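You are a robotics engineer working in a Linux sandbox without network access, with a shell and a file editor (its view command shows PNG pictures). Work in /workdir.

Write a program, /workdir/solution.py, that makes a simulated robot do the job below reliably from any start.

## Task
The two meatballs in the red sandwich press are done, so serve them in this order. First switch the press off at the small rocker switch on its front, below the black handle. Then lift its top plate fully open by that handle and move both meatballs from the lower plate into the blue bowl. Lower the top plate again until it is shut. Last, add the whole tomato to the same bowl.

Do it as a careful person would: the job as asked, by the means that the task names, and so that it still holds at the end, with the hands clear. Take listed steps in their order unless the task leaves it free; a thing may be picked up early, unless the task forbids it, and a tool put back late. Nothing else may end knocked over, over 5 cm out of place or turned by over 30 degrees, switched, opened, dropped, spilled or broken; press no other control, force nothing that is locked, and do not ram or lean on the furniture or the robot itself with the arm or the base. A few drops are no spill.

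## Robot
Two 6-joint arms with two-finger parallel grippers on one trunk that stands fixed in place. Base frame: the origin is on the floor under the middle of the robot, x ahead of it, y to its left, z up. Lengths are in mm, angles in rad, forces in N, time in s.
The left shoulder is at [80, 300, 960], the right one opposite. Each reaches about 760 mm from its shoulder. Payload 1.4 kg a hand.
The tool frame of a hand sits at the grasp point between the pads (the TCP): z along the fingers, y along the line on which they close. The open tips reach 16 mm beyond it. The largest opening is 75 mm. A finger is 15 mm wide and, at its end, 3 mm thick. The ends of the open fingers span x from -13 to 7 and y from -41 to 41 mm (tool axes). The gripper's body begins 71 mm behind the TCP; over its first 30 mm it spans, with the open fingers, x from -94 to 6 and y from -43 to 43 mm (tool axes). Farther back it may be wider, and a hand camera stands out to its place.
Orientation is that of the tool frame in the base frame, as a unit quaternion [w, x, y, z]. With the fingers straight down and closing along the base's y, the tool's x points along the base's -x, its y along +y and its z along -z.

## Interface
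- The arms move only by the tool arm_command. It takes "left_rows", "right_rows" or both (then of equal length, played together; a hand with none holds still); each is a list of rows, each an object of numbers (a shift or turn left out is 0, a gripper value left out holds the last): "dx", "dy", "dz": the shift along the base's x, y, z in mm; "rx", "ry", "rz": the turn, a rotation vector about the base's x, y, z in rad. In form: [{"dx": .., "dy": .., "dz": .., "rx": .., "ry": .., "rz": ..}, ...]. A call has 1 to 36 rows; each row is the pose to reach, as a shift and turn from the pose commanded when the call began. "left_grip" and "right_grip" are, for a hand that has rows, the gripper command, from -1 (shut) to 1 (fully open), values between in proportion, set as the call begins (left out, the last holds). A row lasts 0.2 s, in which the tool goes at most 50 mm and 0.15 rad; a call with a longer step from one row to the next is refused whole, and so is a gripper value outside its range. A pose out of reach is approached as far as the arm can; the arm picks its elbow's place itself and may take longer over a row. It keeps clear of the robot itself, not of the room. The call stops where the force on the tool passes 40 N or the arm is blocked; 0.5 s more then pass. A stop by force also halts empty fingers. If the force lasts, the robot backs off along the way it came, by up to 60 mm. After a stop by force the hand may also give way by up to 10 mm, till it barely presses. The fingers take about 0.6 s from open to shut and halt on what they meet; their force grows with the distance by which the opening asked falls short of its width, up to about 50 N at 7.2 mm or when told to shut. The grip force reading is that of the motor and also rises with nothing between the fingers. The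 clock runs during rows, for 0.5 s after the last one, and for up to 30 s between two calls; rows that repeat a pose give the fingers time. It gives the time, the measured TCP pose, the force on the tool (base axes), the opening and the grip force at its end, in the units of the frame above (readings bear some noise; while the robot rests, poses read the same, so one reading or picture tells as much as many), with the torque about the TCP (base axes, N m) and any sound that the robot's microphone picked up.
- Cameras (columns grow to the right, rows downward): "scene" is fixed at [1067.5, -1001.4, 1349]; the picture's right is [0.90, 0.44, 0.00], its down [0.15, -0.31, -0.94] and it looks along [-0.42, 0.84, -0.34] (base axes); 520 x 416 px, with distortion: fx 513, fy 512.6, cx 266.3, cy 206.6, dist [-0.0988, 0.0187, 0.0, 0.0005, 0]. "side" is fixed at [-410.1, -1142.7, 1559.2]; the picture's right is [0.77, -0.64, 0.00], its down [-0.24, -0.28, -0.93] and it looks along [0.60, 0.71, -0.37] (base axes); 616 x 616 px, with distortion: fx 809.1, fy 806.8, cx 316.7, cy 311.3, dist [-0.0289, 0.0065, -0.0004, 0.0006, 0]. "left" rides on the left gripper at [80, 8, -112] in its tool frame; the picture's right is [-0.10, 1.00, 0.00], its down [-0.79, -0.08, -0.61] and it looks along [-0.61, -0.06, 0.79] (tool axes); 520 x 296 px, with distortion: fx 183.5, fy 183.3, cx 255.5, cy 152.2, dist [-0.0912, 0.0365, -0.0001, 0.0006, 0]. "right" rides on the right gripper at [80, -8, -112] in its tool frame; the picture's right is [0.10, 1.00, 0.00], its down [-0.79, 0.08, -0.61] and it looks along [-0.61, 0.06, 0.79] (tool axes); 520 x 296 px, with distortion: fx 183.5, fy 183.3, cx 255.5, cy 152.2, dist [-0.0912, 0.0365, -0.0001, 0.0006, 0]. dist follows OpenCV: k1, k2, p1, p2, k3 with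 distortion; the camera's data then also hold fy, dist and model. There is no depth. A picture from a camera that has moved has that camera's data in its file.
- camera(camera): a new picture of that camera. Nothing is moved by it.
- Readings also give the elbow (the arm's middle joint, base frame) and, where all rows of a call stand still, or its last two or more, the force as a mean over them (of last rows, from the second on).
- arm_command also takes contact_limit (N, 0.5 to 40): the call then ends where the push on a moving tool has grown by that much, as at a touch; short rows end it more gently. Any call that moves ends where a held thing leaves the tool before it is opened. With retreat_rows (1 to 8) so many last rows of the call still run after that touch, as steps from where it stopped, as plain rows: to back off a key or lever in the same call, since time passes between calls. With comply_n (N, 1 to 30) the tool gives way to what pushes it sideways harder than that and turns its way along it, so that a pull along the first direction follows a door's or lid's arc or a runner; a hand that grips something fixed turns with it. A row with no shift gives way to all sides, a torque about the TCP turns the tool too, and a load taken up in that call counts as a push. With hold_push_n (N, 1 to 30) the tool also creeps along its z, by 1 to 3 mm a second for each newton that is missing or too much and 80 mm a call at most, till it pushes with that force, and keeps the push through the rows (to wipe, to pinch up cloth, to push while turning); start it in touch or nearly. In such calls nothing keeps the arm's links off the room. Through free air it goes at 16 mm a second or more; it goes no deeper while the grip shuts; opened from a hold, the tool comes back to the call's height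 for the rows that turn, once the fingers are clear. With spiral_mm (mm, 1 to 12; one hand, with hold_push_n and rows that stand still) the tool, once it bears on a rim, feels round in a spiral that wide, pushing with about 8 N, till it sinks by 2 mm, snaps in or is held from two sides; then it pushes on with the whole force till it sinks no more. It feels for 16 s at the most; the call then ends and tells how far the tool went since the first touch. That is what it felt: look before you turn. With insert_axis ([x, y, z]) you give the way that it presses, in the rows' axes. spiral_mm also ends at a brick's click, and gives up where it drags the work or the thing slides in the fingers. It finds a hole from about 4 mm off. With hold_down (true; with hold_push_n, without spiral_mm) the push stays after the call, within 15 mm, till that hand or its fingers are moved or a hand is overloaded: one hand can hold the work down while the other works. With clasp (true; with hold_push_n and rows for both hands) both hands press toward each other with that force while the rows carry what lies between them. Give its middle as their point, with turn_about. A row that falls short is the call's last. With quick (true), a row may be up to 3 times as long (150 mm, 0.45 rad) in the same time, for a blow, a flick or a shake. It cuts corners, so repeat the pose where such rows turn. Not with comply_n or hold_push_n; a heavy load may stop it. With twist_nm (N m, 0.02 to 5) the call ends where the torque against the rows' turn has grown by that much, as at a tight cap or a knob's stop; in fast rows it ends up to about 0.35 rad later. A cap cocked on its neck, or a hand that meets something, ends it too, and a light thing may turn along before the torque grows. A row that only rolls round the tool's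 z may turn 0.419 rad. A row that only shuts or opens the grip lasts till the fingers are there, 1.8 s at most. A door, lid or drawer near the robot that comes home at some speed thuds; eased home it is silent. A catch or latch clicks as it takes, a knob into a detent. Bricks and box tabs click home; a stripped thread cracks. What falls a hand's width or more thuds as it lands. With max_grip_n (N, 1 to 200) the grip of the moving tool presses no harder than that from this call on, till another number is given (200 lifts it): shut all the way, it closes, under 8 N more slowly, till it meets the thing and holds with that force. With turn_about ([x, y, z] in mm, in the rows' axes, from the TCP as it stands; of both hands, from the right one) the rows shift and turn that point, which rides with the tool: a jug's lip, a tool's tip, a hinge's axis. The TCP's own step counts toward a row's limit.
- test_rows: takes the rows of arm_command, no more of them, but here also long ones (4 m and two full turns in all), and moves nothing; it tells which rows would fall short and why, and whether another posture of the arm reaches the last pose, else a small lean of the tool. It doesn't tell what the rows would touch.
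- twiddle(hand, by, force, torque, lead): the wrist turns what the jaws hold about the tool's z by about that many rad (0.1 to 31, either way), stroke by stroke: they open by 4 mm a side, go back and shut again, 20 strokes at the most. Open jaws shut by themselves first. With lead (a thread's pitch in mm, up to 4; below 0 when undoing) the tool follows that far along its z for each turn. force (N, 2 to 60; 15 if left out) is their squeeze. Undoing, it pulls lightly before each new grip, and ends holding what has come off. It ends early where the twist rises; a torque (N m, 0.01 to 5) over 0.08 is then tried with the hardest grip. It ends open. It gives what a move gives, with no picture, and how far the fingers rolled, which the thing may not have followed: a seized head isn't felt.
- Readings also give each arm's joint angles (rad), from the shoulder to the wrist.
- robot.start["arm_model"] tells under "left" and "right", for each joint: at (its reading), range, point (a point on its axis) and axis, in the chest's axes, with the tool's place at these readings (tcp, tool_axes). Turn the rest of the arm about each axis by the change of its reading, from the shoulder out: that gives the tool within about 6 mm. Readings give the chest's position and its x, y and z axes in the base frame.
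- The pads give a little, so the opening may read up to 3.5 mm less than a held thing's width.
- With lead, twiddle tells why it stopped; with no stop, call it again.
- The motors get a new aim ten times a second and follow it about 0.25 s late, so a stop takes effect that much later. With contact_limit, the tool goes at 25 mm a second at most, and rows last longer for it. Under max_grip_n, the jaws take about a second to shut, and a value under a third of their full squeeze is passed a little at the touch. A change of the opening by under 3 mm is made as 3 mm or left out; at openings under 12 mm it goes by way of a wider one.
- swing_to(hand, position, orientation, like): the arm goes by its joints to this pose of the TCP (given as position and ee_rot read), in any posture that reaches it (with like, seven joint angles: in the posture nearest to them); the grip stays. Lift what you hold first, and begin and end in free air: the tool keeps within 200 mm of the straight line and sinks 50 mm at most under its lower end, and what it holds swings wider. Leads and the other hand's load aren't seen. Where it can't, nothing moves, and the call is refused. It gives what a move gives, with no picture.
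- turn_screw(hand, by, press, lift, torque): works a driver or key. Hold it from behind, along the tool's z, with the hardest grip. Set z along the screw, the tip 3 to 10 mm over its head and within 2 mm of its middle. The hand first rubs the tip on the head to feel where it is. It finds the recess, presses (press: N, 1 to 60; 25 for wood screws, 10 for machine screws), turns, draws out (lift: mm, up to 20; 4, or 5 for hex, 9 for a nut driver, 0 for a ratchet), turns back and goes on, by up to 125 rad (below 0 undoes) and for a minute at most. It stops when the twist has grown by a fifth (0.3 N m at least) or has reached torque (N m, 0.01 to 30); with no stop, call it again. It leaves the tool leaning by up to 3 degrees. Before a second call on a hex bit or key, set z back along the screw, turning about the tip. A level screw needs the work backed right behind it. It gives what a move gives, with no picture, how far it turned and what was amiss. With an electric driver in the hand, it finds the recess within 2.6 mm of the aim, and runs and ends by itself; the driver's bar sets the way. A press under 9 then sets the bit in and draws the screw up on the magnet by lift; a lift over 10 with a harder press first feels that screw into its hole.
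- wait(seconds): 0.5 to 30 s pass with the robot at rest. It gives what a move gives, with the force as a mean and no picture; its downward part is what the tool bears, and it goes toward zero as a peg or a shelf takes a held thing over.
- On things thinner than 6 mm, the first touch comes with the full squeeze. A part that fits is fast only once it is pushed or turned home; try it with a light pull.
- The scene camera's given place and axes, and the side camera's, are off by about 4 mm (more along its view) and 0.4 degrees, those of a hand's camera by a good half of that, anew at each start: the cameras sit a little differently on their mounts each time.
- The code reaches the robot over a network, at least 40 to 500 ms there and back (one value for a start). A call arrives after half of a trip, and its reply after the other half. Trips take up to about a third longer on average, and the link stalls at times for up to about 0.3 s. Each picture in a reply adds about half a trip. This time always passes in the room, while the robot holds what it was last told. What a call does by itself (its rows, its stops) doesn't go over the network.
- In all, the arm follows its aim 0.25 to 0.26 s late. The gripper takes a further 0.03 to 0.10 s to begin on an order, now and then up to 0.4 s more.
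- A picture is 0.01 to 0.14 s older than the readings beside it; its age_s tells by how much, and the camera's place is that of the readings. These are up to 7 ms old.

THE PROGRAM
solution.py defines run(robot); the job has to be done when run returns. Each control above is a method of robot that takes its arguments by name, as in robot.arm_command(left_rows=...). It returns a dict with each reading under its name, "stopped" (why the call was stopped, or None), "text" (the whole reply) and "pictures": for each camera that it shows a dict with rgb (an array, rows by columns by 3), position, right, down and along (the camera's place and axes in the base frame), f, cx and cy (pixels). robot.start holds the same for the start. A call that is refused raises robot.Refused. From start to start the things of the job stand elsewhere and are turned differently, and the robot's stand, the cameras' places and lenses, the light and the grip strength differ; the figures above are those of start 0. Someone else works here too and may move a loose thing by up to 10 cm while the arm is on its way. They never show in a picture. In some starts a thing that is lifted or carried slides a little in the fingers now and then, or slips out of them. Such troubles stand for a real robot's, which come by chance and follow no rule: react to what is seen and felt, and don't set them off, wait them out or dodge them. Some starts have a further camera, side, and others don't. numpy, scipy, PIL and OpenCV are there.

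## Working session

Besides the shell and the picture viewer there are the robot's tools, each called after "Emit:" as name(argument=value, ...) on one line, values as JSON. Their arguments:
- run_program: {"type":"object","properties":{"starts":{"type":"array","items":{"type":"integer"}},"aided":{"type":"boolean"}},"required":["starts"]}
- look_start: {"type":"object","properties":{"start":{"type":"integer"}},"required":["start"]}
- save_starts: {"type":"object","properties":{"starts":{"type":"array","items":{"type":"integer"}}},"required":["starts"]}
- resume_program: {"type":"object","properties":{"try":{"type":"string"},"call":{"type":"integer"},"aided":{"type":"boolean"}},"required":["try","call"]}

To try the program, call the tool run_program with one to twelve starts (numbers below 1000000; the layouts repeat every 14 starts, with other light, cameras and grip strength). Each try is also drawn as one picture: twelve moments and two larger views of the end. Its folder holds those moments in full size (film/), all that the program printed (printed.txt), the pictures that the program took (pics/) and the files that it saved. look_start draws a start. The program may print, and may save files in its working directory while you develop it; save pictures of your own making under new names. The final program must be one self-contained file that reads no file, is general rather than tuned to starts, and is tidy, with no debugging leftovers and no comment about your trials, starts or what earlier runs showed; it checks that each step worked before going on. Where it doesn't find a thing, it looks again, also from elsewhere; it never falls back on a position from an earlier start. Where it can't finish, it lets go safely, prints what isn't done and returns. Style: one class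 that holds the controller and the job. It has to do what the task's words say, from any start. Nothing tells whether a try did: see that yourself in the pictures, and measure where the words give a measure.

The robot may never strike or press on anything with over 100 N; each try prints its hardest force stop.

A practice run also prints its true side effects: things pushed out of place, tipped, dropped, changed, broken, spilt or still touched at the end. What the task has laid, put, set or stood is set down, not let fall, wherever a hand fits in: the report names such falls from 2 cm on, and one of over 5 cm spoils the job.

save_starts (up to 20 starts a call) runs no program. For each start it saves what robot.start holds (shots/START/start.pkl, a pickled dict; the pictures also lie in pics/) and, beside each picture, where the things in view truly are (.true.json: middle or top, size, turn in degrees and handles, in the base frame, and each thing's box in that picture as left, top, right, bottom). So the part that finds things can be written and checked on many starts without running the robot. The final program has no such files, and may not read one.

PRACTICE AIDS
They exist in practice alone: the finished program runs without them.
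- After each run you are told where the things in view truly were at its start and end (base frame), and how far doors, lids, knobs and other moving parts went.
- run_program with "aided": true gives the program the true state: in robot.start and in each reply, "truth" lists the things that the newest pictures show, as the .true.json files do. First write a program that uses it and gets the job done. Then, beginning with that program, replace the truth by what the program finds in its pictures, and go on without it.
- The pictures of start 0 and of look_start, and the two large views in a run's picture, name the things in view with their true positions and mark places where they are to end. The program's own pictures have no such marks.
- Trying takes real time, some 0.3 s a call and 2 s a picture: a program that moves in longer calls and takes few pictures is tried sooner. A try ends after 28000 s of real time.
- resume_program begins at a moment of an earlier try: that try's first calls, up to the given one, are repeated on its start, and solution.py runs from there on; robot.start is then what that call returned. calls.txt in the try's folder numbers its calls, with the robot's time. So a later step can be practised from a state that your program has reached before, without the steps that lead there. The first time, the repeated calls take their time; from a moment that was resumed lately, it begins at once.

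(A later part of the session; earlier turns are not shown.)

```bash
cd /workdir; cat src/b_ctl.py
```

```text
class Server:
    """The controller and the job. The left hand works the lid, the right hand does the rest."""

    def __init__(self, robot):
        self.robot, self.reading = robot, robot.start
        self.arms = {hand: arm_of(robot.start, hand) for hand in HANDS}
        self.angles = {hand: arm["at"] for hand, arm in self.arms.items()}  # as read
        self.aims = dict(self.angles)  # as commanded
        self.mounts = {hand: np.linalg.inv(arm["tool"]) @ self.given_pose(robot.start["pictures"][hand])
                       for hand, arm in self.arms.items()}
        self.fixed_cameras = [name for name in ("scene", "side") if name in robot.start["pictures"]]
        self.state = np.zeros(STATES)
        self.state[2], self.state[LID_ANGLE] = USUAL_TABLE, AJAR
        self.cov = np.diag(np.r_[1, 1, 1, 1, 0.03, READING_ERROR, READING_ERROR,
                                 np.tile([0.007, 0.007, 0.007, 4, 4, 4], 2), np.full(6, 2.2)] ** 2)
        self.press_found = False
        self.things = {}  # the middle of each loose thing, where it was last seen
        self.spreads = {}  # the covariances of those places
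        self.hand = "right"  # the hand at work; the other one is parked
        self.held, self.hold = None, None  # what it holds, and where in the tool that is
        self.taken_from = None
        self.lid_aim = None  # the lid angle that the left hand is aimed at, while it holds the bar
        self.random = np.random.default_rng(0)

    # ---- What is known ----

    @staticmethod
    def given_pose(picture):
        return frame_of_axes([picture[key] for key in ("right", "down", "along")], picture["position"])

    def joints(self, hand):
        return self.angles[hand] + self.state[ERROR[hand]]

    def tool(self, hand):
        return tool_pose(self.arms[hand], self.joints(hand))

    def width(self, hand):
        return self.reading[f"{hand}_grip_width"]

    def press(self):
        return press_pose(self.state)

    def mount(self, hand, state):
        return frame(at=state[MOUNT[hand]]) @ self.mounts[hand]

    def camera_pose(self, view, state):
        name, error = view["name"], state[ERROR[view["name"]]]
        if name in HANDS:
            return tool_pose(self.arms[name], view["joints"] + error) @ self.mount(name, state)
        return frame(turn(error[:3]) @ view["given"][:3, :3], view["given"][:3, 3] + error[3:])

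    def doubt(self, index, spread):
        """Makes some of the filter's states less certain."""
        self.cov[index, index] += np.square(spread)

    # ---- Seeing ----

    def view_of(self, camera, picture):
        """A picture with its colour maps and the pixels that the robot covers."""
        view = dict(picture, name=camera, given=self.given_pose(picture), aligned=False)
        view["level"], view["has"] = colour_maps(view["rgb"])
        covered = np.zeros(view["rgb"].shape[:2], np.uint8)
        if camera in HANDS:
            read = view["given"] @ np.linalg.inv(self.mounts[camera])
            view["joints"] = self.angles[camera] = inverse(self.arms[camera], read)[0]
            covered |= self.gripper_mask(view, camera, self.width(camera))
        pose = self.camera_pose(view, self.state)
        for hand in set(HANDS) - {camera}:
            centres, radii = arm_spheres(self.arms[hand], self.joints(hand), hand_spheres(self.width(hand)))
            for centre, radius in zip(within(pose, centres), radii):
                if centre[2] > 0.4 * norm(centre):
                    pixel = np.rint(project(view, centre)).astype(int).tolist()
                    cv2.circle(covered, pixel, int(view["f"] * (radius + 8) / centre[2]), 1, -1)
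        view["robot"] = covered > 0
        return view

    def gripper_mask(self, view, hand, width):
        """The pixels that a hand covers in its own camera."""
        mount = self.mount(hand, self.state)
        mask = hull_mask(view, within(mount, grid((8, -94), (-45, 45), (-62, -101))), 4)
        for side, pair in itertools.product((-1, 1), zip(FINGER, FINGER[1:])):
            corners = [(x, side * (width / 2 + y), z) for z, far, thick in pair for x in (7.5, far) for y in (0, thick)]
            mask |= hull_mask(view, within(mount, np.array(corners)), 3)
        return mask

    def things_mask(self, view, names):
        """The pixels that these loose things cover."""
        pose, mask = self.camera_pose(view, self.state), np.zeros_like(view["robot"])
        for name in names:
            centre = apply(self.tool(self.hand), self.hold) if name == self.held else self.things[name]
            mask |= hull_mask(view, within(pose, centre + round_surface(name)), 3)
        return mask

    def fit_press(self, view, prior, cov, guess=None):
        def model(state):
            eye = within(press_pose(state), self.camera_pose(view, state)[:3, 3])
            points, normals, colours, on_lid = press_edges(state[LID_ANGLE], eye)

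            def place(other, out):
                moved = points + out * normals
                moved[on_lid] = apply(lid_pose(other[LID_ANGLE] - state[LID_ANGLE]), moved[on_lid])
                return within(self.camera_pose(view, other), apply(press_pose(other), moved))
            return colours, place

        hidden = view["robot"] | self.things_mask(view, self.things)
        free = np.r_[PRESS, LID_ANGLE, ERROR[view["name"]], MOUNT.get(view["name"], PRESS[:0])]
        return fit_edges(view, hidden, model, prior, cov, free, guess)

    def align(self, view):
        """Corrects the filter by the press's edges in a picture, from several guesses if need be."""
        fits = [self.fit_press(view, self.state, self.cov)]
        while len(fits) < 6 and max(fit[3] for fit in fits) < 0.5 and (fits[0][2] or len(fits) < 3):
            guess = self.random.multivariate_normal(self.state, self.cov)
            fits.append(self.fit_press(view, self.state, self.cov, guess))
        state, cov, matches, share = max(fits, key=lambda fit: fit[2] * fit[3])
        view["aligned"] = matches >= 25 and share >= 0.4
        if view["aligned"]:
            self.state, self.cov = state, cov

    def align_fingers(self, view):
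        """Corrects a hand camera's place on the hand by where it sees the open fingers."""
        hand = view["name"]
        points, normals = finger_edges(self.width(hand))

        def model(_):
            return np.full(len(points), DARK), lambda state, out: within(self.mount(hand, state), points + out * normals)

        state, cov, matches, _ = fit_edges(view, np.zeros_like(view["robot"]), model, self.state, self.cov,
                                           MOUNT[hand], noise=4)
        if matches >= 30:
            self.state, self.cov = state, cov

    def look(self, camera):
        view = self.view_of(camera, self.robot.camera(camera=camera)["pictures"][camera])
        if camera in HANDS and self.width(camera) > WIDEST - 1 and not self.held:
            self.align_fingers(view)
        if self.press_found:
            self.align(view)
        return view

    def search_press(self, view):
        """Looks for the press at every large red patch of a picture, turned every way."""
        camera, guesses = self.camera_pose(view, self.state), []
        eye, red = camera[:3, 3], view["has"][RED] & ~view["robot"]
        places = grid(np.arange(200, 1000, 25), np.arange(-600, 601, 25), [USUAL_TABLE + 80])
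        pixels = project(view, within(camera, places[:, None] + grid(*[(-70, -25, 25, 70)] * 2, (-40, 30))))
        redness = pick_pixels(red, pixels, False).mean(1) * (norm(places - eye) > 150)
        for _ in range(2):
            middle = places[redness.argmax()]
            if redness.max() < 0.15:
                break
            redness[norm(places - middle) < 250] = 0
            along_sight = (middle - eye) / min(middle[2] - eye[2], -150) * np.array([-60, -30, 0, 30, 60])[:, None]
            origins = (middle - 80 * UP + along_sight[:, None] + grid(*[np.arange(-105, 106, 15)] * 2, [0])).reshape(-1, 3)
            for yaw in np.radians(np.arange(0, 360, 10)):
                pose = frame(spin(UP, yaw), middle - 80 * UP)
                points, normals, colours, _ = press_edges(self.state[LID_ANGLE], within(pose, eye), 22)
                hits = []
                for out in (-9, 9):
                    pixels = project(view, within(camera, origins[:, None] + (points + out * normals) @ pose[:3, :3].T))
                    hit = np.where(colours == RED, *(pick_pixels(view["has"][k], pixels, False) for k in (RED, DARK)))
                    hits.append(np.where(pick_pixels(view["robot"], pixels, True), 0.3, hit))
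                score = (hits[0] * (1 - hits[1])).mean(1)
                guesses.append((score.max(), *origins[score.argmax()], yaw))
        cov, fits = self.cov.copy(), []
        cov[PRESS], cov[:, PRESS] = 0, 0
        cov[PRESS, PRESS] = np.square([20, 20, 20, 0.1])
        for guess in sorted(guesses, reverse=True)[:6]:
            fits.append(self.fit_press(view, np.r_[guess[1:], self.state[len(PRESS):]], cov))
        state, cov, matches, share = max(fits, key=lambda fit: fit[2] * fit[3], default=(None, None, 0, 0))
        if matches >= 90 and share >= 0.55:
            self.state, self.cov, self.press_found = state, cov, True
        return self.press_found

    def cover(self, view, name):
        """The pixels where something else may hide a thing, or be taken for it."""
        camera = self.camera_pose(view, self.state)
        hidden = view["robot"] | self.things_mask(view, set(self.things) - {name, "bowl"})
        if name != "bowl" and "bowl" in self.things:
            wall = within(camera, self.things["bowl"] + round_surface("bowl"))
            hidden |= hull_mask(view, wall, 0) & ~hull_mask(view, wall[-48:], 0)
        for part in (press_parts(self.state[LID_ANGLE])[key] for key in ("base", "lid") if name == "tomato"):
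            corners = apply(self.press() @ part[0], grid(*[(-1, 1)] * 3) * (part[1] + 0.8 * part[2]))
            hidden |= hull_mask(view, within(camera, np.linspace(corners[:, None], corners, 8).reshape(-1, 3)), 2)
        return hidden

    def spot(self, view, name, places, known=False):
        """Notes a thing's place if the picture shows it at one of these; if known, weighed against its last one."""
        kind, camera, hidden = kind_of(name), self.camera_pose(view, self.state), self.cover(view, name)
        scores, pale, _ = blob_scores(view, hidden, camera, kind, places)
        if known:
            scores -= 0.01 * norm(places - self.things[name])
        elif kind == "meatball":
            scores[(places[:, 2] < self.state[2] + BALL + 1) & (pale < 0.6)] = 0
        if not len(scores) or scores.max() < (0.35 if known else 0.55):
            return False

        def model(state):
            points, normals = round_edges(kind, state[:3], camera[:3, 3])
            return (np.full(len(points), SHAPES[kind][0]),
                    lambda other, out: within(camera, other[:3] + points + (other[3] + out) * normals))

        guess = np.append(places[scores.argmax()], 0)
        prior, cov = guess.copy(), np.diag([8, 8, 2 + 4 * self.in_bowl(guess[:3]) * (kind == "tomato"), 0.6 * ROUGHNESS[kind]]) ** 2
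        if known:
            prior[:3], cov[:3, :3] = self.things[name], self.spreads[name]
        state, cov, matches, share = fit_edges(view, hidden, model, prior, cov, range(4), guess, 2.5, ROUGHNESS[kind])
        if matches < 12 or share < (0.35 if known else 0.45):
            return False
        for content in self.served() if name == "bowl" else ():
            self.things[content] = self.things[content] + state[:3] - self.things[name]
        self.things[name] = state[:3]
        self.spreads[name] = cov[:3, :3] + np.eye(3) * (0.8 + 0.004 * norm(state[:3] - camera[:3, 3])) ** 2
        return True

    def resting_height(self, name, places, beneath=()):
        """How high the middle of a thing lies at these places: on the table, the plate, the bowl or things in it."""
        radius, height = size_of(name)
        heights = np.full(len(places), self.state[2] + height)
        if name == "bowl":
            return heights
        x, y, _ = within(self.press(), places).T
        heights[(np.abs(x) < PLATE_X) & (y > PLATE_FRONT) & (y < PLATE_BACK)] += PLATE_TOP
        if "bowl" in self.things:
            out, steps = norm((places - self.things["bowl"])[:, :2]), np.arange(0, 50, 2)
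            gaps = bowl_gap(grid(steps, [0], np.arange(60, -24, -1) + radius - height)).reshape(len(steps), -1)
            heights[out < 48] = self.things["bowl"][2] + np.interp(out[out < 48], steps, 60 - (gaps < radius).argmax(1))
        for other in beneath:
            apart = norm((places - self.things[other])[:, :2]) / (radius + BALL)
            over = self.things[other][2] + (height + BALL) * np.sqrt(np.maximum(1 - apart ** 2, 0))
            heights = np.where(apart < 0.9, np.maximum(heights, over), heights)
        return heights

    def resting_places(self, name, around, reach):
        """The places near a point where a thing could lie."""
        radius = size_of(name)[0]
        steps = np.arange(-reach, reach + 1, radius / (6 if reach < 200 else 3.5))
        places = grid(steps + around[0], steps + around[1], [0])
        beyond = (np.abs(within(self.press(), places)[:, :2] - (0, -15)) - (150, 115)).max(1)
        places = places[(beyond > 0.5 * radius) | (beyond < -12) & (name in MEATBALLS)]
        places[:, 2] = self.resting_height(name, places, set(self.served()) - {name} if name == "tomato" else ())
        return places

    def in_bowl(self, point):
        return "bowl" in self.things and norm((point - self.things["bowl"])[:2]) < 45

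    def served(self):
        """The things that were last seen in the bowl."""
        return [name for name, at in self.things.items() if name not in ("bowl", self.held) and self.in_bowl(at)]

    def track(self, view, name):
        """Looks for a thing at its last place, and then around it. Returns whether it was seen."""
        last, steps = self.things[name], np.linspace(-0.45, 0.45, 7) * size_of(name)[0]
        return (self.spot(view, name, last + grid(steps, steps, steps[1:-1]), known=True)
                or self.spot(view, name, self.resting_places(name, last, 130)))

    def spot_anywhere(self, view, name):
        return self.spot(view, name, self.resting_places(name, (620, 0), 480))

    def notice_moves(self, view):
        """Finds those things again that are plainly gone from their places. Returns whether there were any."""
        camera, moved = self.camera_pose(view, self.state), False
        for name in set(self.things) - {self.held, *self.served()}:
            last, steps = self.things[name], np.linspace(-0.5, 0.5, 3) * size_of(name)[0]
            if name in MEATBALLS and self.state[LID_ANGLE] < OPEN / 2:
                continue
            scores, _, in_sight = blob_scores(view, self.cover(view, name), camera, kind_of(name),
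                                              last + grid(steps, steps, steps))
            if in_sight.min() > 0.6 and scores.max() < 0.25:
                moved |= self.spot(view, name, self.resting_places(name, last, 130))
        return moved

    # ---- Planning ----

    def solve(self, hand, tools, margin=0.0):
        """The joint angles for tool pose(s), and whether the arm can take them with this margin."""
        arm = self.arms[hand]
        joints, spare = inverse(arm, tools)
        read = joints - self.state[ERROR[hand]]
        inside = ((read > arm["range"][:, 0] + margin) & (read < arm["range"][:, 1] - margin)).all(-1)
        return joints, inside & (spare > 0.3) & ((read[..., 2] - arm["zero"][2]) * arm["sign"][2] > 0.24 + margin)

    def room(self, hand, joints, width, ignore=(), lid_angle=None):
        """The least distance of the arm, the hand and what it holds from everything else."""
        spheres = hand_spheres(width)
        if self.held and hand == self.hand and "held" not in ignore:
            spheres = np.vstack([spheres, (*self.hold, size_of(self.held)[0])])
        centres, radii = arm_spheres(self.arms[hand], joints, spheres)
        gap, on_press = centres[..., 2] - self.state[2], within(self.press(), centres)
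        if self.press_found:
            near = box_gap(box((-150, -195, 0), (150, 240, 385), 0), on_press) < radii + 50
            parts = press_parts(self.state[LID_ANGLE] if lid_angle is None else lid_angle)
            gap[near] = np.min([gap[near]] + [box_gap(parts[name], on_press[near]) for name in parts
                                              if name not in ignore], 0)
        for name in set(self.things) - {self.held, *ignore}:
            away = norm(centres - self.things[name]) - size_of(name)[0]
            if name == "bowl":
                near = away < radii + 50
                away[near] = bowl_gap(centres[near] - self.things[name])
            gap = np.minimum(gap, away)
        return (gap - radii).min(-1)

    def route(self, hand, goal, width):
        """The shortest of some paths to these joint angles that keeps its distance from everything."""
        arm, start, vias = self.arms[hand], self.joints(hand), []
        for tool in tool_pose(arm, np.array([start, goal])):
            inward = unit((arm["point"][0] - tool[:3, 3]) * (1, 1, 0))
            shifts = grid((0, 30, 70, 120, 190), (0, 50, 110), (0, 50))[1:] @ [UP, inward, -tool[:3, 2]]
            joints, possible = self.solve(hand, frame(at=shifts) @ tool, 0.02)
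            vias.append([[]] + [[via] for via in joints[possible]])
        routes = [np.array([start, *a, *b, goal]) for a, b in itertools.product(*vias)]
        lever = np.array([500, 500, 400, 250, 200, 90])
        routes.sort(key=lambda route: norm(np.diff(route, axis=0) * lever).sum())
        ends, best = self.room(hand, np.array([start, goal]), width), (-np.inf, None)
        for route in routes[:12] + routes[12::max(len(routes) // 150, 1)]:
            along = np.r_[0, np.cumsum(norm(np.diff(route, axis=0) * lever) + 1e-6)]
            steps = np.union1d(np.arange(0, along[-1], 15), along)
            path = np.column_stack([np.interp(steps, along, column) for column in route.T])
            wanted = np.minimum(np.minimum(ends[0] - 2 + 0.1 * steps, ends[1] - 2 + 0.1 * (along[-1] - steps)), 22)
            slack = (self.room(hand, path, width) - wanted).min()
            if slack > best[0]:
                best = slack, path
            if slack >= 0:
                break
        if best[0] < -8:
            raise RuntimeError(f"no free way for the {hand} hand")
        return best[1]

    def search(self, low, high, merit):
        """The parameters within bounds that have the most merit, and that merit: a narrowing random search."""
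        samples = self.random.uniform(low, high, (1500, len(low)))
        for spread in (0.12, 0.06, 0.03, 0.015, 0):
            merits = merit(samples)
            best = samples[np.argsort(-merits)[:10]]
            steps = spread * np.subtract(high, low) * self.random.normal(size=(200, len(low)))
            samples = np.vstack([best, np.clip(np.tile(best, (20, 1)) + steps, low, high)])
        return best[0], merits.max()

    def room_at(self, hand, tools, width, ignore):
        """The room that an arm has at these tool poses; far below nothing where it can't take them."""
        joints, possible = self.solve(hand, tools, 0.07)
        room = np.full(len(tools), -1000.0)
        room[possible] = self.room(hand, joints[possible], width, ignore)
        return room

    def heading_to(self, hand, point):
        return np.arctan2(*(point - self.arms[hand]["point"][0])[1::-1])

    # ---- Moving ----

    def extra_lag(self, hand):
        """How much farther the joints are behind their aims than friction explains."""
        lag = self.aims[hand] - self.angles[hand]
        return lag - np.clip(lag, -FRICTION, FRICTION)

    def follow(self, hand, path, pace, **options):
        """Moves the arm along true joint angles, by at most `pace` mm a row. Returns why it stopped, if it did."""
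        arm = self.arms[hand]
        tools = tool_pose(arm, path)
        along = np.r_[0, np.cumsum(np.maximum(norm(np.diff(tools[:, :3, 3], axis=0)) / pace, 1e-6 + norm(
            turn_between(tools[:-1], tools[1:])) / min(0.005 * pace, 0.11)))]
        steps = np.r_[0, np.cumsum(np.convolve(np.ones(int(along[-1]) + 1), np.ones(2 + (along[-1] > 4))))]
        rows = np.column_stack([np.interp(steps / steps[-1] * along[-1], along, column) for column in path.T])
        heading = rows[1:] - rows[np.maximum(np.arange(1, len(rows)) - 4, 0)]
        aims = rows[1:] - self.state[ERROR[hand]] + FRICTION * np.tanh(heading / 0.002)
        if self.lid_aim is None:
            aims += np.clip(self.extra_lag(hand), -SAG, SAG)
        for part in np.array_split(aims, -(-len(aims) // 36)):
            if self.command(hand, part, **options):
                return self.reading["stopped"]
        return None

    def command(self, hand, aims, **options):
        """One call that aims the joints at each of these readings in turn. Returns why it stopped, if it did."""
        arm, before = self.arms[hand], self.angles[hand]
        start, tools = tool_pose(arm, self.aims[hand]), tool_pose(arm, aims)
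        rows = np.column_stack([tools[:, :3, 3] - start[:3, 3], turn_between(start, tools)])
        rows = [dict(zip(("dx", "dy", "dz", "rx", "ry", "rz"), row)) for row in rows.tolist()]
        self.reading = self.robot.arm_command(**{f"{hand}_rows": rows}, **options)
        self.angles[hand] = np.array(self.reading[f"{hand}_joint angles"])[JOINTS]
        self.aims[hand] = self.angles[hand] if self.reading["stopped"] else aims[-1]
        self.doubt(ERROR[hand], 0.001 + 0.007 * np.sqrt(np.abs(self.angles[hand] - before).max()))
        return self.reading["stopped"]

    def grip(self, hand, width, force=200, rows=3):
        """Sets the fingers' opening, with the arm at rest."""
        self.command(hand, np.tile(self.aims[hand], (rows, 1)), max_grip_n=force,
                     **{f"{hand}_grip": float(np.clip(2 * width / WIDEST - 1, -1, 1))})

    def release(self, hand, width):
        """Lets go of what a hand holds. The robot then aims the arm where it stands."""
        self.grip(hand, width)
        self.aims[hand] = self.angles[hand]
        self.held = self.lid_aim = None

    def nudge(self, hand, shift):
        """Shifts the hand's aim a little, whatever it is touching."""
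        arm = self.arms[hand]
        self.command(hand, inverse(arm, frame(at=[shift]) @ tool_pose(arm, self.aims[hand]))[0])

    def push(self, hand, point, force):
        """Builds up a force on what a point of the tool is touching, and lets it go again."""
        places = apply(tool_pose(self.arms[hand], self.joints(hand) + 1e-4 * np.eye(7, 6)), point)
        strain = (places[:6] - places[6]) / 1e-4 @ force / STIFFNESS
        shares = np.array([0.2, 0.4, 0.6, 0.8, 1, 1, 1, 0.7, 0.35, 0])
        self.command(hand, self.aims[hand] + shares[:, None] * strain)

    def line_to(self, hand, tool, pace=12):
        """Moves the hand straight to a pose. Returns whether it could."""
        start, shares = self.tool(hand), np.linspace(0, 1, 12)[:, None]
        path, possible = self.solve(hand, frame(turn(shares * turn_between(start, tool)) @ start[:3, :3],
                                                start[:3, 3] + shares * (tool - start)[:3, 3]))
        return possible[-1] and not self.follow(hand, path, pace)

    def travel(self, hand, tool, pace=36):
        """Moves the hand to a pose, around whatever is in the way. Returns whether it could."""
        goal, possible = self.solve(hand, tool)
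        self.aims[hand] = self.aims[hand] - self.extra_lag(hand)  # in free air it is an offset of the aims
        return possible and not self.follow(hand, self.route(hand, goal, self.width(hand)), pace)

    def park(self, hand):
        """Takes the hand out of the way, high and near its shoulder."""
        shoulder = self.arms[hand]["point"][1]
        yaw = 0.4 * np.sign(shoulder[1])
        self.travel(hand, frame(aim(yaw, 1.2, 0), shoulder + spin(UP, yaw) @ (290, 0, 30)))

    def work_with(self, hand):
        if hand != self.hand:
            self.park(self.hand)
        self.hand = hand

    def look_at(self, hand, target, extent=60.0, steep=0.0):
        """Takes a picture of a place from a new, free viewpoint that has the press in sight too."""
        heading, count = self.heading_to(hand, target), 8000
        axes = aim(*self.random.uniform((heading - 0.6, 0.5, -1.8), (heading + 0.6, 1.7, 1.8), (count, 3)).T)
        offsets = self.random.uniform((-160, -170, 30 + extent), (70, 170, 110 + 2 * extent), (count, 3))
        tools = holding(axes, target, offsets)
        joints, possible = self.solve(hand, tools, 0.1)
        possible &= tools[:, 2, 3] > self.state[2] + (110 if self.press_found else 230)
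        tools, joints = tools[possible][:1000], joints[possible][:1000]
        picture, cameras = self.robot.start["pictures"][hand], tools @ self.mounts[hand]
        covered = self.gripper_mask(picture, hand, self.width(hand))
        score = steep * unit(cameras[:, :3, 3] - target)[:, 2] - 0.2 * np.abs(joints - self.joints(hand)).max(1)
        for weight, points in ((4, target + grid(*[(-extent, 0, extent)] * 2, [0])),
                               (self.press_found, apply(self.press(), grid((-150, 0, 150), (-150, 0, 100), (10, 110))))):
            pixels = project(picture, apply(np.linalg.inv(cameras), points))
            score += weight * (~pick_pixels(covered, pixels, True)).mean(1)
        best = np.argsort(-score)[:150]
        for tool in tools[best][self.room(hand, joints[best], WIDEST) > 45][:1]:
            self.travel(hand, tool)
        return self.look(hand)

    # ---- Finding things ----

    def find_press(self):
        """Finds the press, moving the arms out of the cameras' way and looking round if need be."""
        self.press_found = False
        for attempt in range(6):
            if any(self.search_press(self.look(camera)) for camera in self.fixed_cameras):
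                return
            for hand in HANDS:
                if attempt == 0:
                    self.line_to(hand, frame(at=100 * UP) @ self.tool(hand), 30)
                    continue
                target = (self.random.uniform(450, 650), self.arms[hand]["point"][0, 1] / 5, USUAL_TABLE)
                if self.search_press(self.look_at(hand, np.array(target), 130)):
                    return
                self.park(hand)
        raise RuntimeError("the sandwich press was not found")

    def check_press(self):
        """Measures the lid's angle afresh, and looks for the press again if it is not where it was."""
        for camera in self.fixed_cameras:
            view, cov = self.look(camera), self.cov.copy()
            cov[LID_ANGLE], cov[:, LID_ANGLE] = 0, 0
            cov[LID_ANGLE, LID_ANGLE] = 0.1 ** 2
            fits = [self.fit_press(view, np.where(np.arange(STATES) == LID_ANGLE, angle, self.state), cov)
                    for angle in np.linspace(SHUT, OPEN, 9)]
            state, cov, matches, share = max(fits, key=lambda fit: fit[2] * fit[3])
            if matches >= 60 and share >= 0.6:
                self.state, self.cov = state, cov
                self.notice_moves(view)
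                return
        self.find_press()

    def find(self, name):
        """Finds a thing with the camera of the hand at work, asking the fixed ones where to look. Returns the picture."""
        for attempt in range(8):
            if attempt or name not in self.things:
                any(self.spot_anywhere(self.look(camera), name) for camera in self.fixed_cameras)
            target = self.things.get(name)
            if target is None or attempt in (3, 5, 7):
                target = np.array([*self.random.uniform((400, -350), (750, 150)), self.state[2]])
            view = self.look_at(self.hand, target, 60 + 15 * attempt, steep=1 + 2 * self.in_bowl(target))
            if name in self.things and self.track(view, name) or attempt and self.spot_anywhere(view, name):
                return view
        raise RuntimeError(f"the {kind_of(name)} was not found")

    def survey(self):
        self.find_press()
        views = [self.look(camera) for camera in self.fixed_cameras]
        for name in ("bowl", "tomato"):
            any(self.spot_anywhere(view, name) for view in views)
        self.look_at("right", apply(self.press(), (80, -100, 40)), 110)
        for name in ("bowl", "tomato"):
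            self.find(name)
```

```bash
cd /workdir; cat src/c_job.py
```

```text
    # ---- The switch ----

    def leading_tip(self, axes):
        """The point of the shut fingertips that is nearest the press's front, in the tool frame."""
        corners = grid((-8, 7), (-3, 3), [0])
        weights = np.exp(self.press()[:3, 1] @ axes @ corners.T)
        return weights @ corners / weights.sum(-1, keepdims=True) + (0, 0, 16)

    def switch_pose(self, axes, gap):
        """The pose(s) with the fingertips this far before the rocker: level with it when near, above it when far."""
        level = min(gap, 14)
        point = apply(self.press(), ROCKER + (0, -level, 3)) - (gap - level) * axes[..., 2]
        return holding(axes, point, self.leading_tip(axes))

    def plan_switch(self):
        """The tool axes that meet the rocker as squarely as the things around it allow."""
        square = (self.state[3] + np.pi / 2, 0, 0)

        def merit(options):
            poses = [self.switch_pose(aim(*(options + square).T), gap) for gap in (0, 14, 40, 70)]
            room = np.min([self.room_at("right", pose, 0, ("base", "rocker")) for pose in poses], 0)
            return 0.5 * np.minimum(room, 14) - 4 * options[:, 0] ** 2 - 6 * options[:, 1] ** 2

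        option, best = self.search((-0.8, 0.25, -2), (0.8, 1.05, 2), merit)
        if best < -5:
            raise RuntimeError("there is no way to the switch")
        return aim(*(option + square))

    def lamp_lit(self):
        """Whether the pilot lamp beside the switch shines, from a picture that has it in plain sight."""
        for attempt in range(6):
            view = self.look_at("right", apply(self.press(), LAMP), 30) if attempt else self.look("right")
            camera = np.linalg.inv(self.press()) @ self.camera_pose(view, self.state)
            patch = LAMP + grid(np.arange(-4, 4.1, 0.5), [0], np.arange(-4, 4.1, 0.5))
            eye, pixels = camera[:3, 3], project(view, within(camera, patch))
            hidden = pick_pixels(view["robot"] | self.things_mask(view, self.things), pixels, True).any()
            handle = [part for name, part in press_parts(self.state[LID_ANGLE]).items() if "handle" in name]
            hidden |= any(ray_gap(part, eye, unit(patch - eye), 0, norm(patch - eye)).min() < 0 for part in handle)
            if view["aligned"] and not hidden and unit(LAMP - eye)[1] > 0.4:
                return pick_pixels(view["rgb"].min(2), pixels, 0).max() > 150
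        raise RuntimeError("the lamp of the press can't be seen")

    def press_rocker(self, axes, height, force):
        """Brings the fingertips onto the rocker, this much above the usual place, and presses till it clicks."""
        for gap in (30, 14, 5):
            view = self.look("right")
            if gap > 14 and (self.notice_moves(view) or not view["aligned"]):
                return
            self.line_to("right", frame(at=height * UP) @ self.switch_pose(axes, gap))
        inward, tip = self.press()[:3, 1], self.leading_tip(axes)
        for _ in range(6):
            self.nudge("right", 2.5 * inward)
            if "click" in self.reading.get("heard", ""):
                break
            # Where the fingertips slide down, the soft arm has to be strained the right way instead.
            if within(self.press(), apply(self.tool("right"), tip))[2] < ROCKER[2] + height - 1.5:
                self.push("right", tip, force * inward)
                break
        self.line_to("right", self.switch_pose(axes, 14))

    def switch_off(self):
        for height, force in ((0, 6), (2, 8), (-2, 8), (0, 12), (4, 12), (-4, 12)):
            axes = self.plan_switch()
            self.grip("right", 0, 20)
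            if self.travel("right", self.switch_pose(axes, 70)):
                self.press_rocker(axes, height, force)
            self.line_to("right", self.switch_pose(axes, 70))
            self.check_press()
            if not self.lamp_lit():
                return
        raise RuntimeError("the lamp of the press is still lit")

    # ---- The lid ----

    def handle_pose(self, plan, angle, depth):
        """The pose(s) of the left hand at a lid angle, with the bar this deep between the fingers."""
        along, yaw, roll, pitch_shut, pitch_open = np.asarray(plan).T
        pitch = pitch_shut + (pitch_open - pitch_shut) * angle / OPEN
        axes = self.press()[:3, :3] @ spin((-1, 0, 0), pitch) @ aim(np.pi / 2 + yaw, 0, roll)
        bar = apply(self.press() @ lid_pose(angle), BAR) + np.multiply.outer(along, self.press()[:3, 0])
        return holding(axes, bar, (-8, 0, -depth))

    def plan_lid(self):
        """Where and how to hold the bar so that it turns in the fingers as little as the reach allows."""
        plans = grid((-60, -30, 0, 30), *(np.radians(degrees) for degrees in (
            (-24, -16, -8, 0, 8, 16, 24), (-90, 90), np.arange(0, 51, 5), np.arange(-10, 61, 5))))
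        poses = [(angle, 12) for angle in np.linspace(SHUT - 0.04, OPEN + 0.04, 7)] + [(SHUT, -45), (OPEN, -45)]
        for angle, depth in poses:
            plans = plans[self.solve("left", self.handle_pose(plans, angle, depth), 0.1)[1]]
        plans = plans[np.argsort(plans[:, 3] - plans[:, 4] + 2 * plans[:, 1] ** 2)]
        for batch in np.array_split(plans, len(plans) // 60 + 1):
            for angle, depth in poses:
                joints = self.solve("left", self.handle_pose(batch, angle, depth))[0]
                batch = batch[self.room("left", joints, 50, lid_angle=angle) > 7]
            if len(batch):
                return batch[0]
        raise RuntimeError("the handle is out of reach")

    def take_handle(self, plan, depth):
        """Grips the bar with the left hand. Returns whether it has it."""
        self.grip("left", WIDEST)
        if not self.travel("left", self.handle_pose(plan, self.state[LID_ANGLE], -45)):
            return False
        for step in (-18, depth):
            if not (self.look("left")["aligned"]
                    and self.line_to("left", self.handle_pose(plan, self.state[LID_ANGLE], step))):
                return False
        self.grip("left", 30)
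        self.grip("left", 0, 15, 4)
        self.lid_aim = self.state[LID_ANGLE]
        return self.has_handle()

    def has_handle(self):
        return abs(self.width("left") - 2 * BAR_RADIUS) < 7

    def swing_lid(self, plan, depth, goal, pace):
        """Takes the bar along its arc to a lid angle. Returns whether the hand still has it."""
        tools = [self.handle_pose(plan, angle, depth) for angle in np.linspace(self.lid_aim, goal, 10)]
        stopped = self.follow("left", self.solve("left", np.array(tools))[0], pace)
        bar = within(self.press(), apply(self.tool("left"), (-8, 0, -depth - 4))) - HINGE
        self.lid_aim = goal
        self.state[LID_ANGLE] = np.clip(np.arctan2(bar[2], -bar[1]) - np.arctan2(*((BAR - HINGE)[:0:-1] * (1, -1))), SHUT, OPEN)
        self.doubt(LID_ANGLE, 0.05)
        self.look(self.fixed_cameras[0])
        return not stopped and self.has_handle()

    def leave_handle(self):
        """Opens the left hand and draws it straight back from the bar."""
        self.release("left", 55)
        self.line_to("left", self.tool("left") @ frame(at=(0, 0, -65)))
        self.grip("left", WIDEST)

    def set_lid(self, goal):
        """Swings the lid to one of its ends by the handle, and eases it in."""
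        way = 1 if goal == OPEN else -1
        self.work_with("left")
        for _ in range(4):
            plan, depth = self.plan_lid(), 7 + 3 * way
            self.look_at("left", apply(self.press() @ lid_pose(self.state[LID_ANGLE]), BAR), 100)
            if self.take_handle(plan, depth):
                for short, pace in ((75, 14), (45, 14), (14, 14), (-2, 4)):
                    angle = goal - way * np.radians(short)
                    if way * (angle - self.lid_aim) > 0 and not self.swing_lid(plan, depth, angle, pace):
                        break
            self.leave_handle()
            self.check_press()
            self.look_at("left", apply(self.press() @ lid_pose(self.state[LID_ANGLE]), (0, -100, 90)), 130)
            if way * (goal - self.state[LID_ANGLE]) < np.radians(1.2):
                return
        raise RuntimeError(f"the top plate stands at {np.degrees(self.state[LID_ANGLE]):.0f} degrees")

    # ---- The food ----

    @staticmethod
    def backed(tools, distance):
        """Tool pose(s) drawn back along the fingers and upward."""
        return frame(at=distance * unit(UP - tools[..., :3, 2])) @ tools

    def approach(self, goal, name, backs, tolerance):
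        """Comes up to a pose step by step, looking before each. The pose goes with the named thing, if any.
        Returns False if the way is barred, or if that thing is not seen or something has been moved."""
        planned, shift = self.things.get(name), np.zeros(3)
        if not self.travel(self.hand, self.backed(goal, backs[0])):
            return False
        for back in (*backs[1:], 0, 0, 0):
            view = self.look(self.hand)
            if name:
                seen = self.track(view, name)
                shift = self.things[name] - planned
                if norm(shift) > 15 or not seen and back == backs[1]:
                    return False
            if back and self.notice_moves(view):
                return False
            if (np.abs(within(self.tool(self.hand), goal[:3, 3] + shift)) < tolerance).all():
                break
            if not self.line_to(self.hand, self.backed(frame(at=shift) @ goal, back)):
                return False
        return True

    def has_held(self):
        return abs(self.width(self.hand) - 2 * size_of(self.held)[0]) < 10

    def rise(self):
        """Draws the hand back and up from where it has been working."""
        tool = self.tool(self.hand)
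        for distance in (70, 40, 20):
            if self.solve(self.hand, self.backed(tool, distance))[1]:
                self.line_to(self.hand, self.backed(tool, distance))
                return

    def plan_pick(self, hand, name):
        """The pose that takes a thing from as steeply above as there is room for, or None."""
        opening, _, offset = GRASPS[kind_of(name)]
        ahead = (self.heading_to(hand, self.things[name]), 0, 0)

        def tools_of(options):
            return holding(aim(*(options + ahead).T), self.things[name], offset)

        def merit(options):
            tools = tools_of(options)
            room = np.min([self.room_at(hand, self.backed(tools, back), opening, [name]) - 0.05 * back
                           for back in (0, 30, 75)], 0)
            return (np.minimum(room, 4) + 0.1 * np.minimum(room, 12) - 12 * np.abs(tools[:, 2, 1])
                    - 2 * (options[:, 1] - 1.15) ** 2 - 0.5 * options[:, 0] ** 2 - 0.3 * options[:, 2] ** 2)

        option, best = self.search((-1.2, 0.3, -1.8), (1.2, np.pi / 2, 1.8), merit)
        return tools_of(option) if best > (-3 if hand == "right" and name in MEATBALLS else -8) else None

    def pick(self, name):
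        """Takes a thing in the right hand, or in the left if only that reaches it. Returns whether it is held."""
        opening, force, _ = GRASPS[kind_of(name)]
        for hand in ("right", "left"):
            goal = self.plan_pick(hand, name)
            if goal is not None:
                break
        else:
            raise RuntimeError(f"the {kind_of(name)} is out of reach")
        self.work_with(hand)
        self.grip(hand, opening)
        if self.approach(goal, name, (75, 40, 16), (4.5, 4, 4.5)):
            self.held, self.taken_from = name, self.things[name]
            self.hold = within(self.tool(hand), self.things[name]) * (1, 0, 1)
            self.grip(hand, 0, force, 8)
            if not self.has_held():
                self.release(hand, opening)
        self.rise()
        return self.held is not None

    def plan_place(self, middle, reach):
        """The pose that sets the held thing down near a point, as low as the hand gets there, or None."""
        ahead, width = (self.heading_to(self.hand, middle), 0, 0), self.width(self.hand) + 8
        lowest = self.resting_height(self.held, middle[None])[0]

        def tools_of(options):
            places = middle + options[:, 3:] * (1, 1, 0)
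            places[:, 2] = self.resting_height(self.held, places, self.served()) + options[:, 5]
            return holding(aim(*(options[:, :3] + ahead).T), places, self.hold), places[:, 2] - lowest

        def merit(options):
            tools, drop = tools_of(options)
            room = np.min([self.room_at(self.hand, self.backed(tools, back), width, ["held", *self.served()])
                           for back in (0, 20, 60)], 0)
            return (3 * np.minimum(room, 4) + 0.2 * np.minimum(room, 10) - drop - 0.3 * options[:, 5]
                    - 15 * np.abs(tools[:, 2, 1]) - 2 * (options[:, 1] - 1.1) ** 2 - options[:, 0] ** 2 - options[:, 2] ** 2)

        option, best = self.search((-1, 0.2, -1.6, -reach, -reach, 0), (1, np.pi / 2, 1.6, reach, reach, 45), merit)
        return tools_of(option[None])[0][0] if best > (-65 if self.hand == "right" else -15) else None

    def put(self, goal, name=None):
        """Takes the held thing to a pose and lets go. Returns whether the hand is empty, also if by a slip."""
        held = self.held
        arrived = self.approach(goal, name, (60, 25, 10), 4)
        self.things[held] = apply(self.tool(self.hand), self.hold)
        if not arrived:
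            self.grip(self.hand, 0, GRASPS[kind_of(held)][1], 6)
        if arrived or not self.has_held():
            self.release(self.hand, min(self.width(self.hand) + 10, WIDEST) if arrived else WIDEST)
        self.rise()
        return self.held is None

    def handover_place(self):
        """A free place on the lower plate, as near as may be to the right arm."""
        places = apply(self.press(), grid(np.arange(-100, 101, 10), (-85, -65), [PLATE_TOP + BALL]))
        for other in set(self.things) - {self.held}:
            places = places[norm(places - self.things[other]) > 65]
        return places[norm(places - self.arms["right"]["point"][0]).argmin()]

    def deliver(self):
        """Sets the held thing down in the bowl. A left hand that can't get there leaves it for the right one."""
        for _ in range(5):
            goal, name = self.plan_place(self.things["bowl"], 44 - size_of(self.held)[0]), "bowl"
            if goal is None and self.hand == "left" and self.held in MEATBALLS:
                goal, name = self.plan_place(self.handover_place(), 1), None
            if goal is None:
                raise RuntimeError("the bowl is out of reach")
            if self.put(goal, name):
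                return
            self.find("bowl")
        raise RuntimeError("the hand did not get to the bowl")

    def find_meatballs(self):
        """Finds both meatballs afresh: in the bowl, on the plate, or wherever else they have got to."""
        last = [self.things.pop(name) for name in MEATBALLS if name in self.things]
        plate = apply(self.press(), (0, -30, PLATE_TOP))
        for site in ["bowl"] * any(map(self.in_bowl, last)) + ["plate", "bowl", "plate"]:
            view = self.find("bowl") if site == "bowl" else self.look_at("right", plate, 110, steep=1)
            around, reach = (self.things["bowl"], 42) if site == "bowl" else (plate, 170)
            if all(name in self.things or self.spot(view, name, self.resting_places(name, around, reach))
                   for name in MEATBALLS):
                return
        for name in MEATBALLS:
            if name not in self.things:
                self.find(name)

    def serve_meatballs(self):
        for _ in range(10):
            self.work_with("right")
            self.grip("right", WIDEST)
            self.find_meatballs()
            waiting = [name for name in MEATBALLS if name not in self.served()]
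            if not waiting:
                return
            if self.pick(min(waiting, key=lambda name: norm(self.things[name] - self.things["bowl"]))):
                self.deliver()
        raise RuntimeError("the meatballs could not be moved")

    def serve_tomato(self):
        for _ in range(7):
            self.work_with("right")
            self.find("bowl")
            self.find("tomato")
            if "tomato" in self.served():
                return
            if self.pick("tomato"):
                self.deliver()
        raise RuntimeError("the tomato could not be moved")

    # ---- The job ----

    def let_go(self):
        """Ends safely: what the hands hold is lowered and let go of, and they are taken out of the way."""
        pass

    def serve(self):
        steps = [("find the press, the bowl and the tomato", self.survey),
                 ("switch the press off", self.switch_off),
                 ("open the top plate", lambda: self.set_lid(OPEN)),
                 ("move the meatballs into the bowl", self.serve_meatballs),
                 ("shut the top plate", lambda: self.set_lid(SHUT)),
                 ("add the tomato to the bowl", self.serve_tomato),
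                 ("take the hand clear", lambda: self.park(self.hand))]
        for number, (_, step) in enumerate(steps):
            try:
                step()
            except (RuntimeError, self.robot.Refused) as trouble:
                self.let_go()
                print(f"Stopped: {trouble}. Not done: {'; '.join(words for words, _ in steps[number:])}.")
                return
        print("The meatballs and the tomato are in the bowl; the press is off and shut.")


def run(robot):
    Server(robot).serve()
```

```bash
cd /workdir; cat dev/wrap.py; cat dev/trk.py; cat dev/crop.py; cat dev/ov.py; ls runs; ls dev
```

```text
import sys,pickle,time,traceback,re
sys.path.insert(0,'/workdir')
import numpy as np, cv2, job
from job import *
np.set_printoptions(precision=1,suppress=True,linewidth=200)
LOG=[];VIEWS=[]
class Spy:
    def __init__(s,r): s.r=r; s.start=r.start; s.Refused=r.Refused; LOG.append(('start',{},r.start)); s.truth={}; s.note(r.start); s.npic=0
    def note(s,o):
        s.now=o.get('truth',[])
        for t in s.now: s.truth[t['name']]=t
    def __getattr__(s,name):
        def f(**k):
            o=getattr(s.r,name)(**k); LOG.append((name,k,o)); s.note(o)
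            if name!='camera':
                h='left' if 'left_rows' in k else 'right'
                extra=[l for l in o['text'].split('\n') if not re.match(r'(clock|left|right|chest|stops so)',l)]
                print(f"[{len(LOG)-1}] t={o['clock']} {h} n={len(k.get(h+'_rows',[]))} p={np.array(o[h+'_position'])} F={np.array(o[h+'_contact_force'])} w={o[h+'_grip_width']} f={o[h+'_finger_force']}",*extra, o['stopped'] or '')
            return o
        return f
def true_press(truth):
    t=truth.get('sandwich press')
    return None if t is None else frame(spin(UP,np.radians(t['yaw'])),[*t['centre'][:2],t['foot_top_z'][0]])
class Dbg(Server):
    def fit_press(s,*a,**k):
        r=super().fit_press(*a,**k); s.fits=getattr(s,'fits',[])+[(int(r[2]),round(float(r[3]),2))]; return r
    def look(s,cam):
        s.fits=[]; before=s.state.copy(); cov=s.cov.copy(); t=time.process_time()
        T0=np.linalg.inv(s.press())@s.tool(cam) if cam in HANDS else None
        v=super().look(cam); v['n']=len(LOG)-1
        VIEWS.append(dict(n=v['n'],name=cam,before=before,cov=cov,state=s.state.copy(),things=dict(s.things),held=s.held,hold=s.hold,hand=s.hand,spreads=dict(s.spreads),angles=dict(s.angles),reading={k:x for k,x in s.reading.items() if k!='pictures'},aligned=v['aligned']))
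        msg=f"[{v['n']}] look {cam} {s.fits} lid={np.degrees(s.state[4]):.1f}"
        tr=s.robot.truth
        if 'sandwich press plate' in tr: msg+=f" (true {tr['sandwich press plate']['now']}, sw {tr.get('sandwich press switch',{}).get('now')})"
        if cam in HANDS:
            T=np.linalg.inv(s.press())@s.tool(cam)
            msg+=f" tool@press {T[:3,3]} jump {T[:3,3]-T0[:3,3]} {np.degrees(turn_between(T0,T))} mount {s.state[MOUNT[cam]]}"
        print(msg,f'cpu {time.process_time()-t:.1f}')
        return v
    def spot(s,view,name,places,known=False):
        ok=super().spot(view,name,places,known); P=true_press(s.robot.truth); msg=''
        if ok:
            c=s.things[name]; msg=f'@press {within(s.press(),c)}'
            cand=[t for t in s.robot.now if name.split()[0] in t['name']]
            if cand and P is not None:
                e=[within(s.press(),c)-within(P,np.array(t['centre'])) for t in cand]; msg+=f' err {min(e,key=norm)}'
        print('    spot',name,view['name'],'known' if known else len(places),msg or None); return ok
    def plan_pick(s,hand,name):
        a=super().plan_pick(hand,name); print('PLAN pick',hand,name,None if a is None else f'z {a[:3,2]*100} y {a[:3,1]*100}'); return a
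    def plan_place(s,m,r):
        p=super().plan_place(m,r); print('PLAN place',None if p is None else f'z {p[:3,2]*100} y {p[:3,1]*100} at {apply(p,s.hold)-m} hold {s.hold}'); return p
    def plan_switch(s):
        a=super().plan_switch(); b=s.press()[:3,:3].T@a; print('PLAN switch z',b[:,2]*100,'y',b[:,1]*100); return a
    def search(s,*a):
        t=time.process_time(); r=super().search(*a); print('   search merit',round(r[1],1),f'cpu {time.process_time()-t:.1f}'); return r
    def command(s,hand,aims,**k):
        r=super().command(hand,aims,**k)
        if hand=='right' and s.press_found and s.width('right')<3:
            T=s.tool('right'); d=within(s.press(),apply(T,s.leading_tip(T[:3,:3])))-ROCKER
            if norm(d)<40: print('      lead-rocker',d,'sw',s.robot.truth.get('sandwich press switch',{}).get('now'))
        return r
    def lamp_lit(s):
        r=super().lamp_lit(); print('LAMP',r,'sw',s.robot.truth.get('sandwich press switch',{}).get('now')); return r
    def let_go(s):
        traceback.print_exc(file=sys.stdout); super().let_go()
def main(robot,fn=None):
    import builtins,io,contextlib
    buf=open('debug.txt','w',buffering=1)
    with contextlib.redirect_stdout(buf):
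        try:
            j=Dbg(Spy(robot)); (fn or Dbg.serve)(j)
        except Exception: traceback.print_exc(file=sys.stdout)
        finally: finish()
    buf.close()
    lines=open('debug.txt').read().split('\n')
    print('\n'.join(l[:200] for l in lines[-4:]), 'calls',len(LOG))
def finish():
    pickle.dump(LOG,open('log.pkl','wb')); pickle.dump(VIEWS,open('views.pkl','wb'))
from ov import *
from wrap import true_press
import time
# replay tracking of things offline over the right camera's views
for run in sys.argv[1:]:
    L,V=load(run); tr={}; things={}; spreads={}
    for i,(n,k,o) in enumerate(L):
        for t in o.get('truth',[]): tr[t['name']]=t
        if i in V and tr['sandwich press plate']['now']>95 and V[i]['name']=='right':
            j,view=restore(L,V[i]); P=true_press(tr); out=[]
            cur=[(t['name'].split()[-1],apply(j.press(),within(P,np.array(t['centre'])))) for t in o['truth'] if t['name'].split()[-1] in('meatball','bowl','tomato')]
            held=j.held; hp=j.things.get(held)
            j.things={k:v for k,v in things.items() if k!=held}; j.spreads=spreads; j.held=None
            if held: 
                p=apply(j.tool('right'),j.hold); j.things={k:v for k,v in j.things.items() if not(k in MEATBALLS and not j.in_bowl(v) and norm(v-hp)<20)}
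                view['robot']=view['robot']|hull_mask(view,within(j.camera_pose(view,j.state),p+round_surface('meatball')),3)
            for name in('bowl','tomato')+MEATBALLS[:1 if held else 2]:
                t0=time.process_time()
                how='t' if name in j.things and j.track(view,name) else 'a' if j.spot_anywhere(view,name) else None
                if how:
                    e=[j.things[name]-c for nm,c in cur if nm==kind_of(name)]
                    out.append(f"{name[0]}{name[-1] if name in MEATBALLS else ''}{how}{'(in)' if name in j.served() else ''} {np.round(min(e,key=norm),0) if e else '??'}")
            things=j.things
            print(run,i,'held' if held else '',*out)
from ov import *
from wrap import true_press
# crop.py run what n... : close-ups round the true thing, with colour mask
L,V=load(sys.argv[1]); what=sys.argv[2]; ims=[]
for n in map(int,sys.argv[3:]):
    j,view=restore(L,V[n]); tr={}
    for nm,k,o in L[:n+1]:
        for t in o.get('truth',[]): tr[t['name']]=t
    P=true_press(tr); cam=j.camera_pose(view,j.state)
    c=[apply(j.press(),within(P,np.array(t['centre']))) for t in L[n][2].get('truth',[]) if what in t['name'] and t['name'][-1]!='e']
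    if not c: c=[v for k,v in j.things.items() if what in k]
    c=min(c,key=lambda x:norm(x-j.tool('right')[:3,3])); x=within(cam,c); p=project(view,x)
    r=max(int(view['f']*size_of(what)[0]*1.9/norm(x)*(norm(x)/x[2])),12); S=340
    M=np.array([[S/2/r,0,S/2-p[0]*S/2/r],[0,S/2/r,S/2-p[1]*S/2/r]])
    im=cv2.warpAffine((255*(view['rgb'][...,::-1]/255.)**0.7).astype(np.uint8),M,(S,S),flags=cv2.INTER_CUBIC)
    m=np.stack([view['has'][BLUE],view['has'][BROWN],view['has'][RED]],-1).astype(np.uint8)*200+view['robot'][...,None].astype(np.uint8)*50
    m=cv2.warpAffine(m,M,(S,S),flags=cv2.INTER_NEAREST)
    pts=project(view,within(cam,c+round_edges(what,c,cam[:3,3])[0]))@M[:,:2].T+M[:,2]
    for q in pts[::2]: cv2.circle(im,tuple(int(v) for v in q),1,(0,255,0),-1); cv2.circle(m,tuple(int(v) for v in q),1,(255,255,255),-1)
    cv2.putText(im,str(n),(5,22),0,.8,(0,255,255),2); ims.append(np.vstack([im,m]))
ims+=[ims[0]*0]*(-len(ims)%6)
cv2.imwrite('../v/ov.png',np.vstack([np.hstack(ims[i:i+6]) for i in range(0,len(ims),6)]))
import sys,pickle,types,os
sys.path.insert(0,'/workdir')
import numpy as np,cv2,job
from job import *
np.set_printoptions(precision=2,suppress=True,linewidth=200)
def load(run):
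    d=run if os.path.isdir(run) else f'/workdir/runs/{run}'
    return pickle.load(open(d+'/log.pkl','rb')),{v['n']:v for v in pickle.load(open(d+'/views.pkl','rb'))}
def restore(L,v,after=True):
    j=Server(types.SimpleNamespace(start=L[0][2])); j.state=(v['state'] if after else v['before']).copy(); j.cov=v['cov'].copy(); j.things=dict(v['things']); j.held=v['held']; j.hold=v['hold']; j.hand=v.get('hand','right'); j.spreads=dict(v.get('spreads',{k:np.eye(3)*6 for k in j.things}))
    j.angles=dict(v['angles']); j.reading=v['reading']; j.press_found=True
    return j,j.view_of(v['name'],L[v['n']][2]['pictures'][v['name']])
def draw(j,view,sc=2,marks=True,gamma=0.7):
    im=(255*(view['rgb'][...,::-1]/255.)**gamma).astype(np.uint8)
    hid=view['robot']|j.things_mask(view,j.things)
    im=cv2.resize(im,None,fx=sc,fy=sc,interpolation=cv2.INTER_CUBIC)
    if marks:
        cs,_=cv2.findContours(cv2.resize(hid.astype(np.uint8),None,fx=sc,fy=sc,interpolation=cv2.INTER_NEAREST),cv2.RETR_LIST,cv2.CHAIN_APPROX_SIMPLE); cv2.drawContours(im,cs,-1,(255,128,0),1)
        cam=j.camera_pose(view,j.state); K=np.linalg.inv(j.press())@cam
        X,N,C,_=press_edges(j.state[4],K[:3,3]); px=project(view,within(K,X)); ac=unit(project(view,within(K,X+.3*N))-px)
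        sh,fo,se=edge_shifts(view,hid,px,ac,C,4)
        P=lambda p:tuple(int(x) for x in (p+.5)*sc)
        for p,a,s,f,e in zip(px,ac,sh,fo,se):
            if e:
                cv2.circle(im,P(p),1,(0,255,0) if f else (255,0,255),-1)
                if f: cv2.line(im,P(p),P(p+a*s),(0,255,255),1)
        for X,c in((ROCKER,(255,255,0)),(LAMP,(255,255,255))):
            x=within(K,X)
            if x[2]>0: cv2.drawMarker(im,P(project(view,x)),c,cv2.MARKER_CROSS,8)
        if view['name'] in HANDS:
            for p in project(view,within(j.mount(view['name'],j.state),finger_edges(j.width(view['name']))[0])): cv2.circle(im,P(p),1,(0,160,255),-1)
    return im
if __name__=='__main__':
    L,V=load(sys.argv[1]); sc=float(sys.argv[2]); marks=int(sys.argv[3]); ims=[]
    for n in map(int,sys.argv[4:]):
        j,view=restore(L,V[n]); im=draw(j,view,sc,marks)
        if view['name'] in HANDS: im=np.ascontiguousarray(im[::-1,::-1])
        cv2.putText(im,str(n),(5,22),0,.8,(0,255,255),2); ims.append(im)
    cols=max(1,int(2100//ims[0].shape[1])); h=max(i.shape[0] for i in ims); w=max(i.shape[1] for i in ims)
    M=np.zeros((-(-len(ims)//cols)*h,min(cols,len(ims))*w,3),np.uint8)
    for k,i in enumerate(ims): M[k//cols*h:k//cols*h+i.shape[0],k%cols*w:k%cols*w+i.shape[1]]=i
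    cv2.imwrite('/workdir/v/ov.png',M)
002_start1
003_start10
003_start12
003_start2
003_start3
004_start1
005_start2
005_start4
005_start8
006_start4
006_start8
007_start4
007_start8
__pycache__
ball1.py
bowl.py
cal.pkl
cal.py
col.py
crop.py
cst.py
err.py
fing.py
geo.py
kin.py
lag.py
off1.py
ov.py
rock.py
stiff.py
stiff2.py
t1.py
trk.py
vis.py
wrap.py
```

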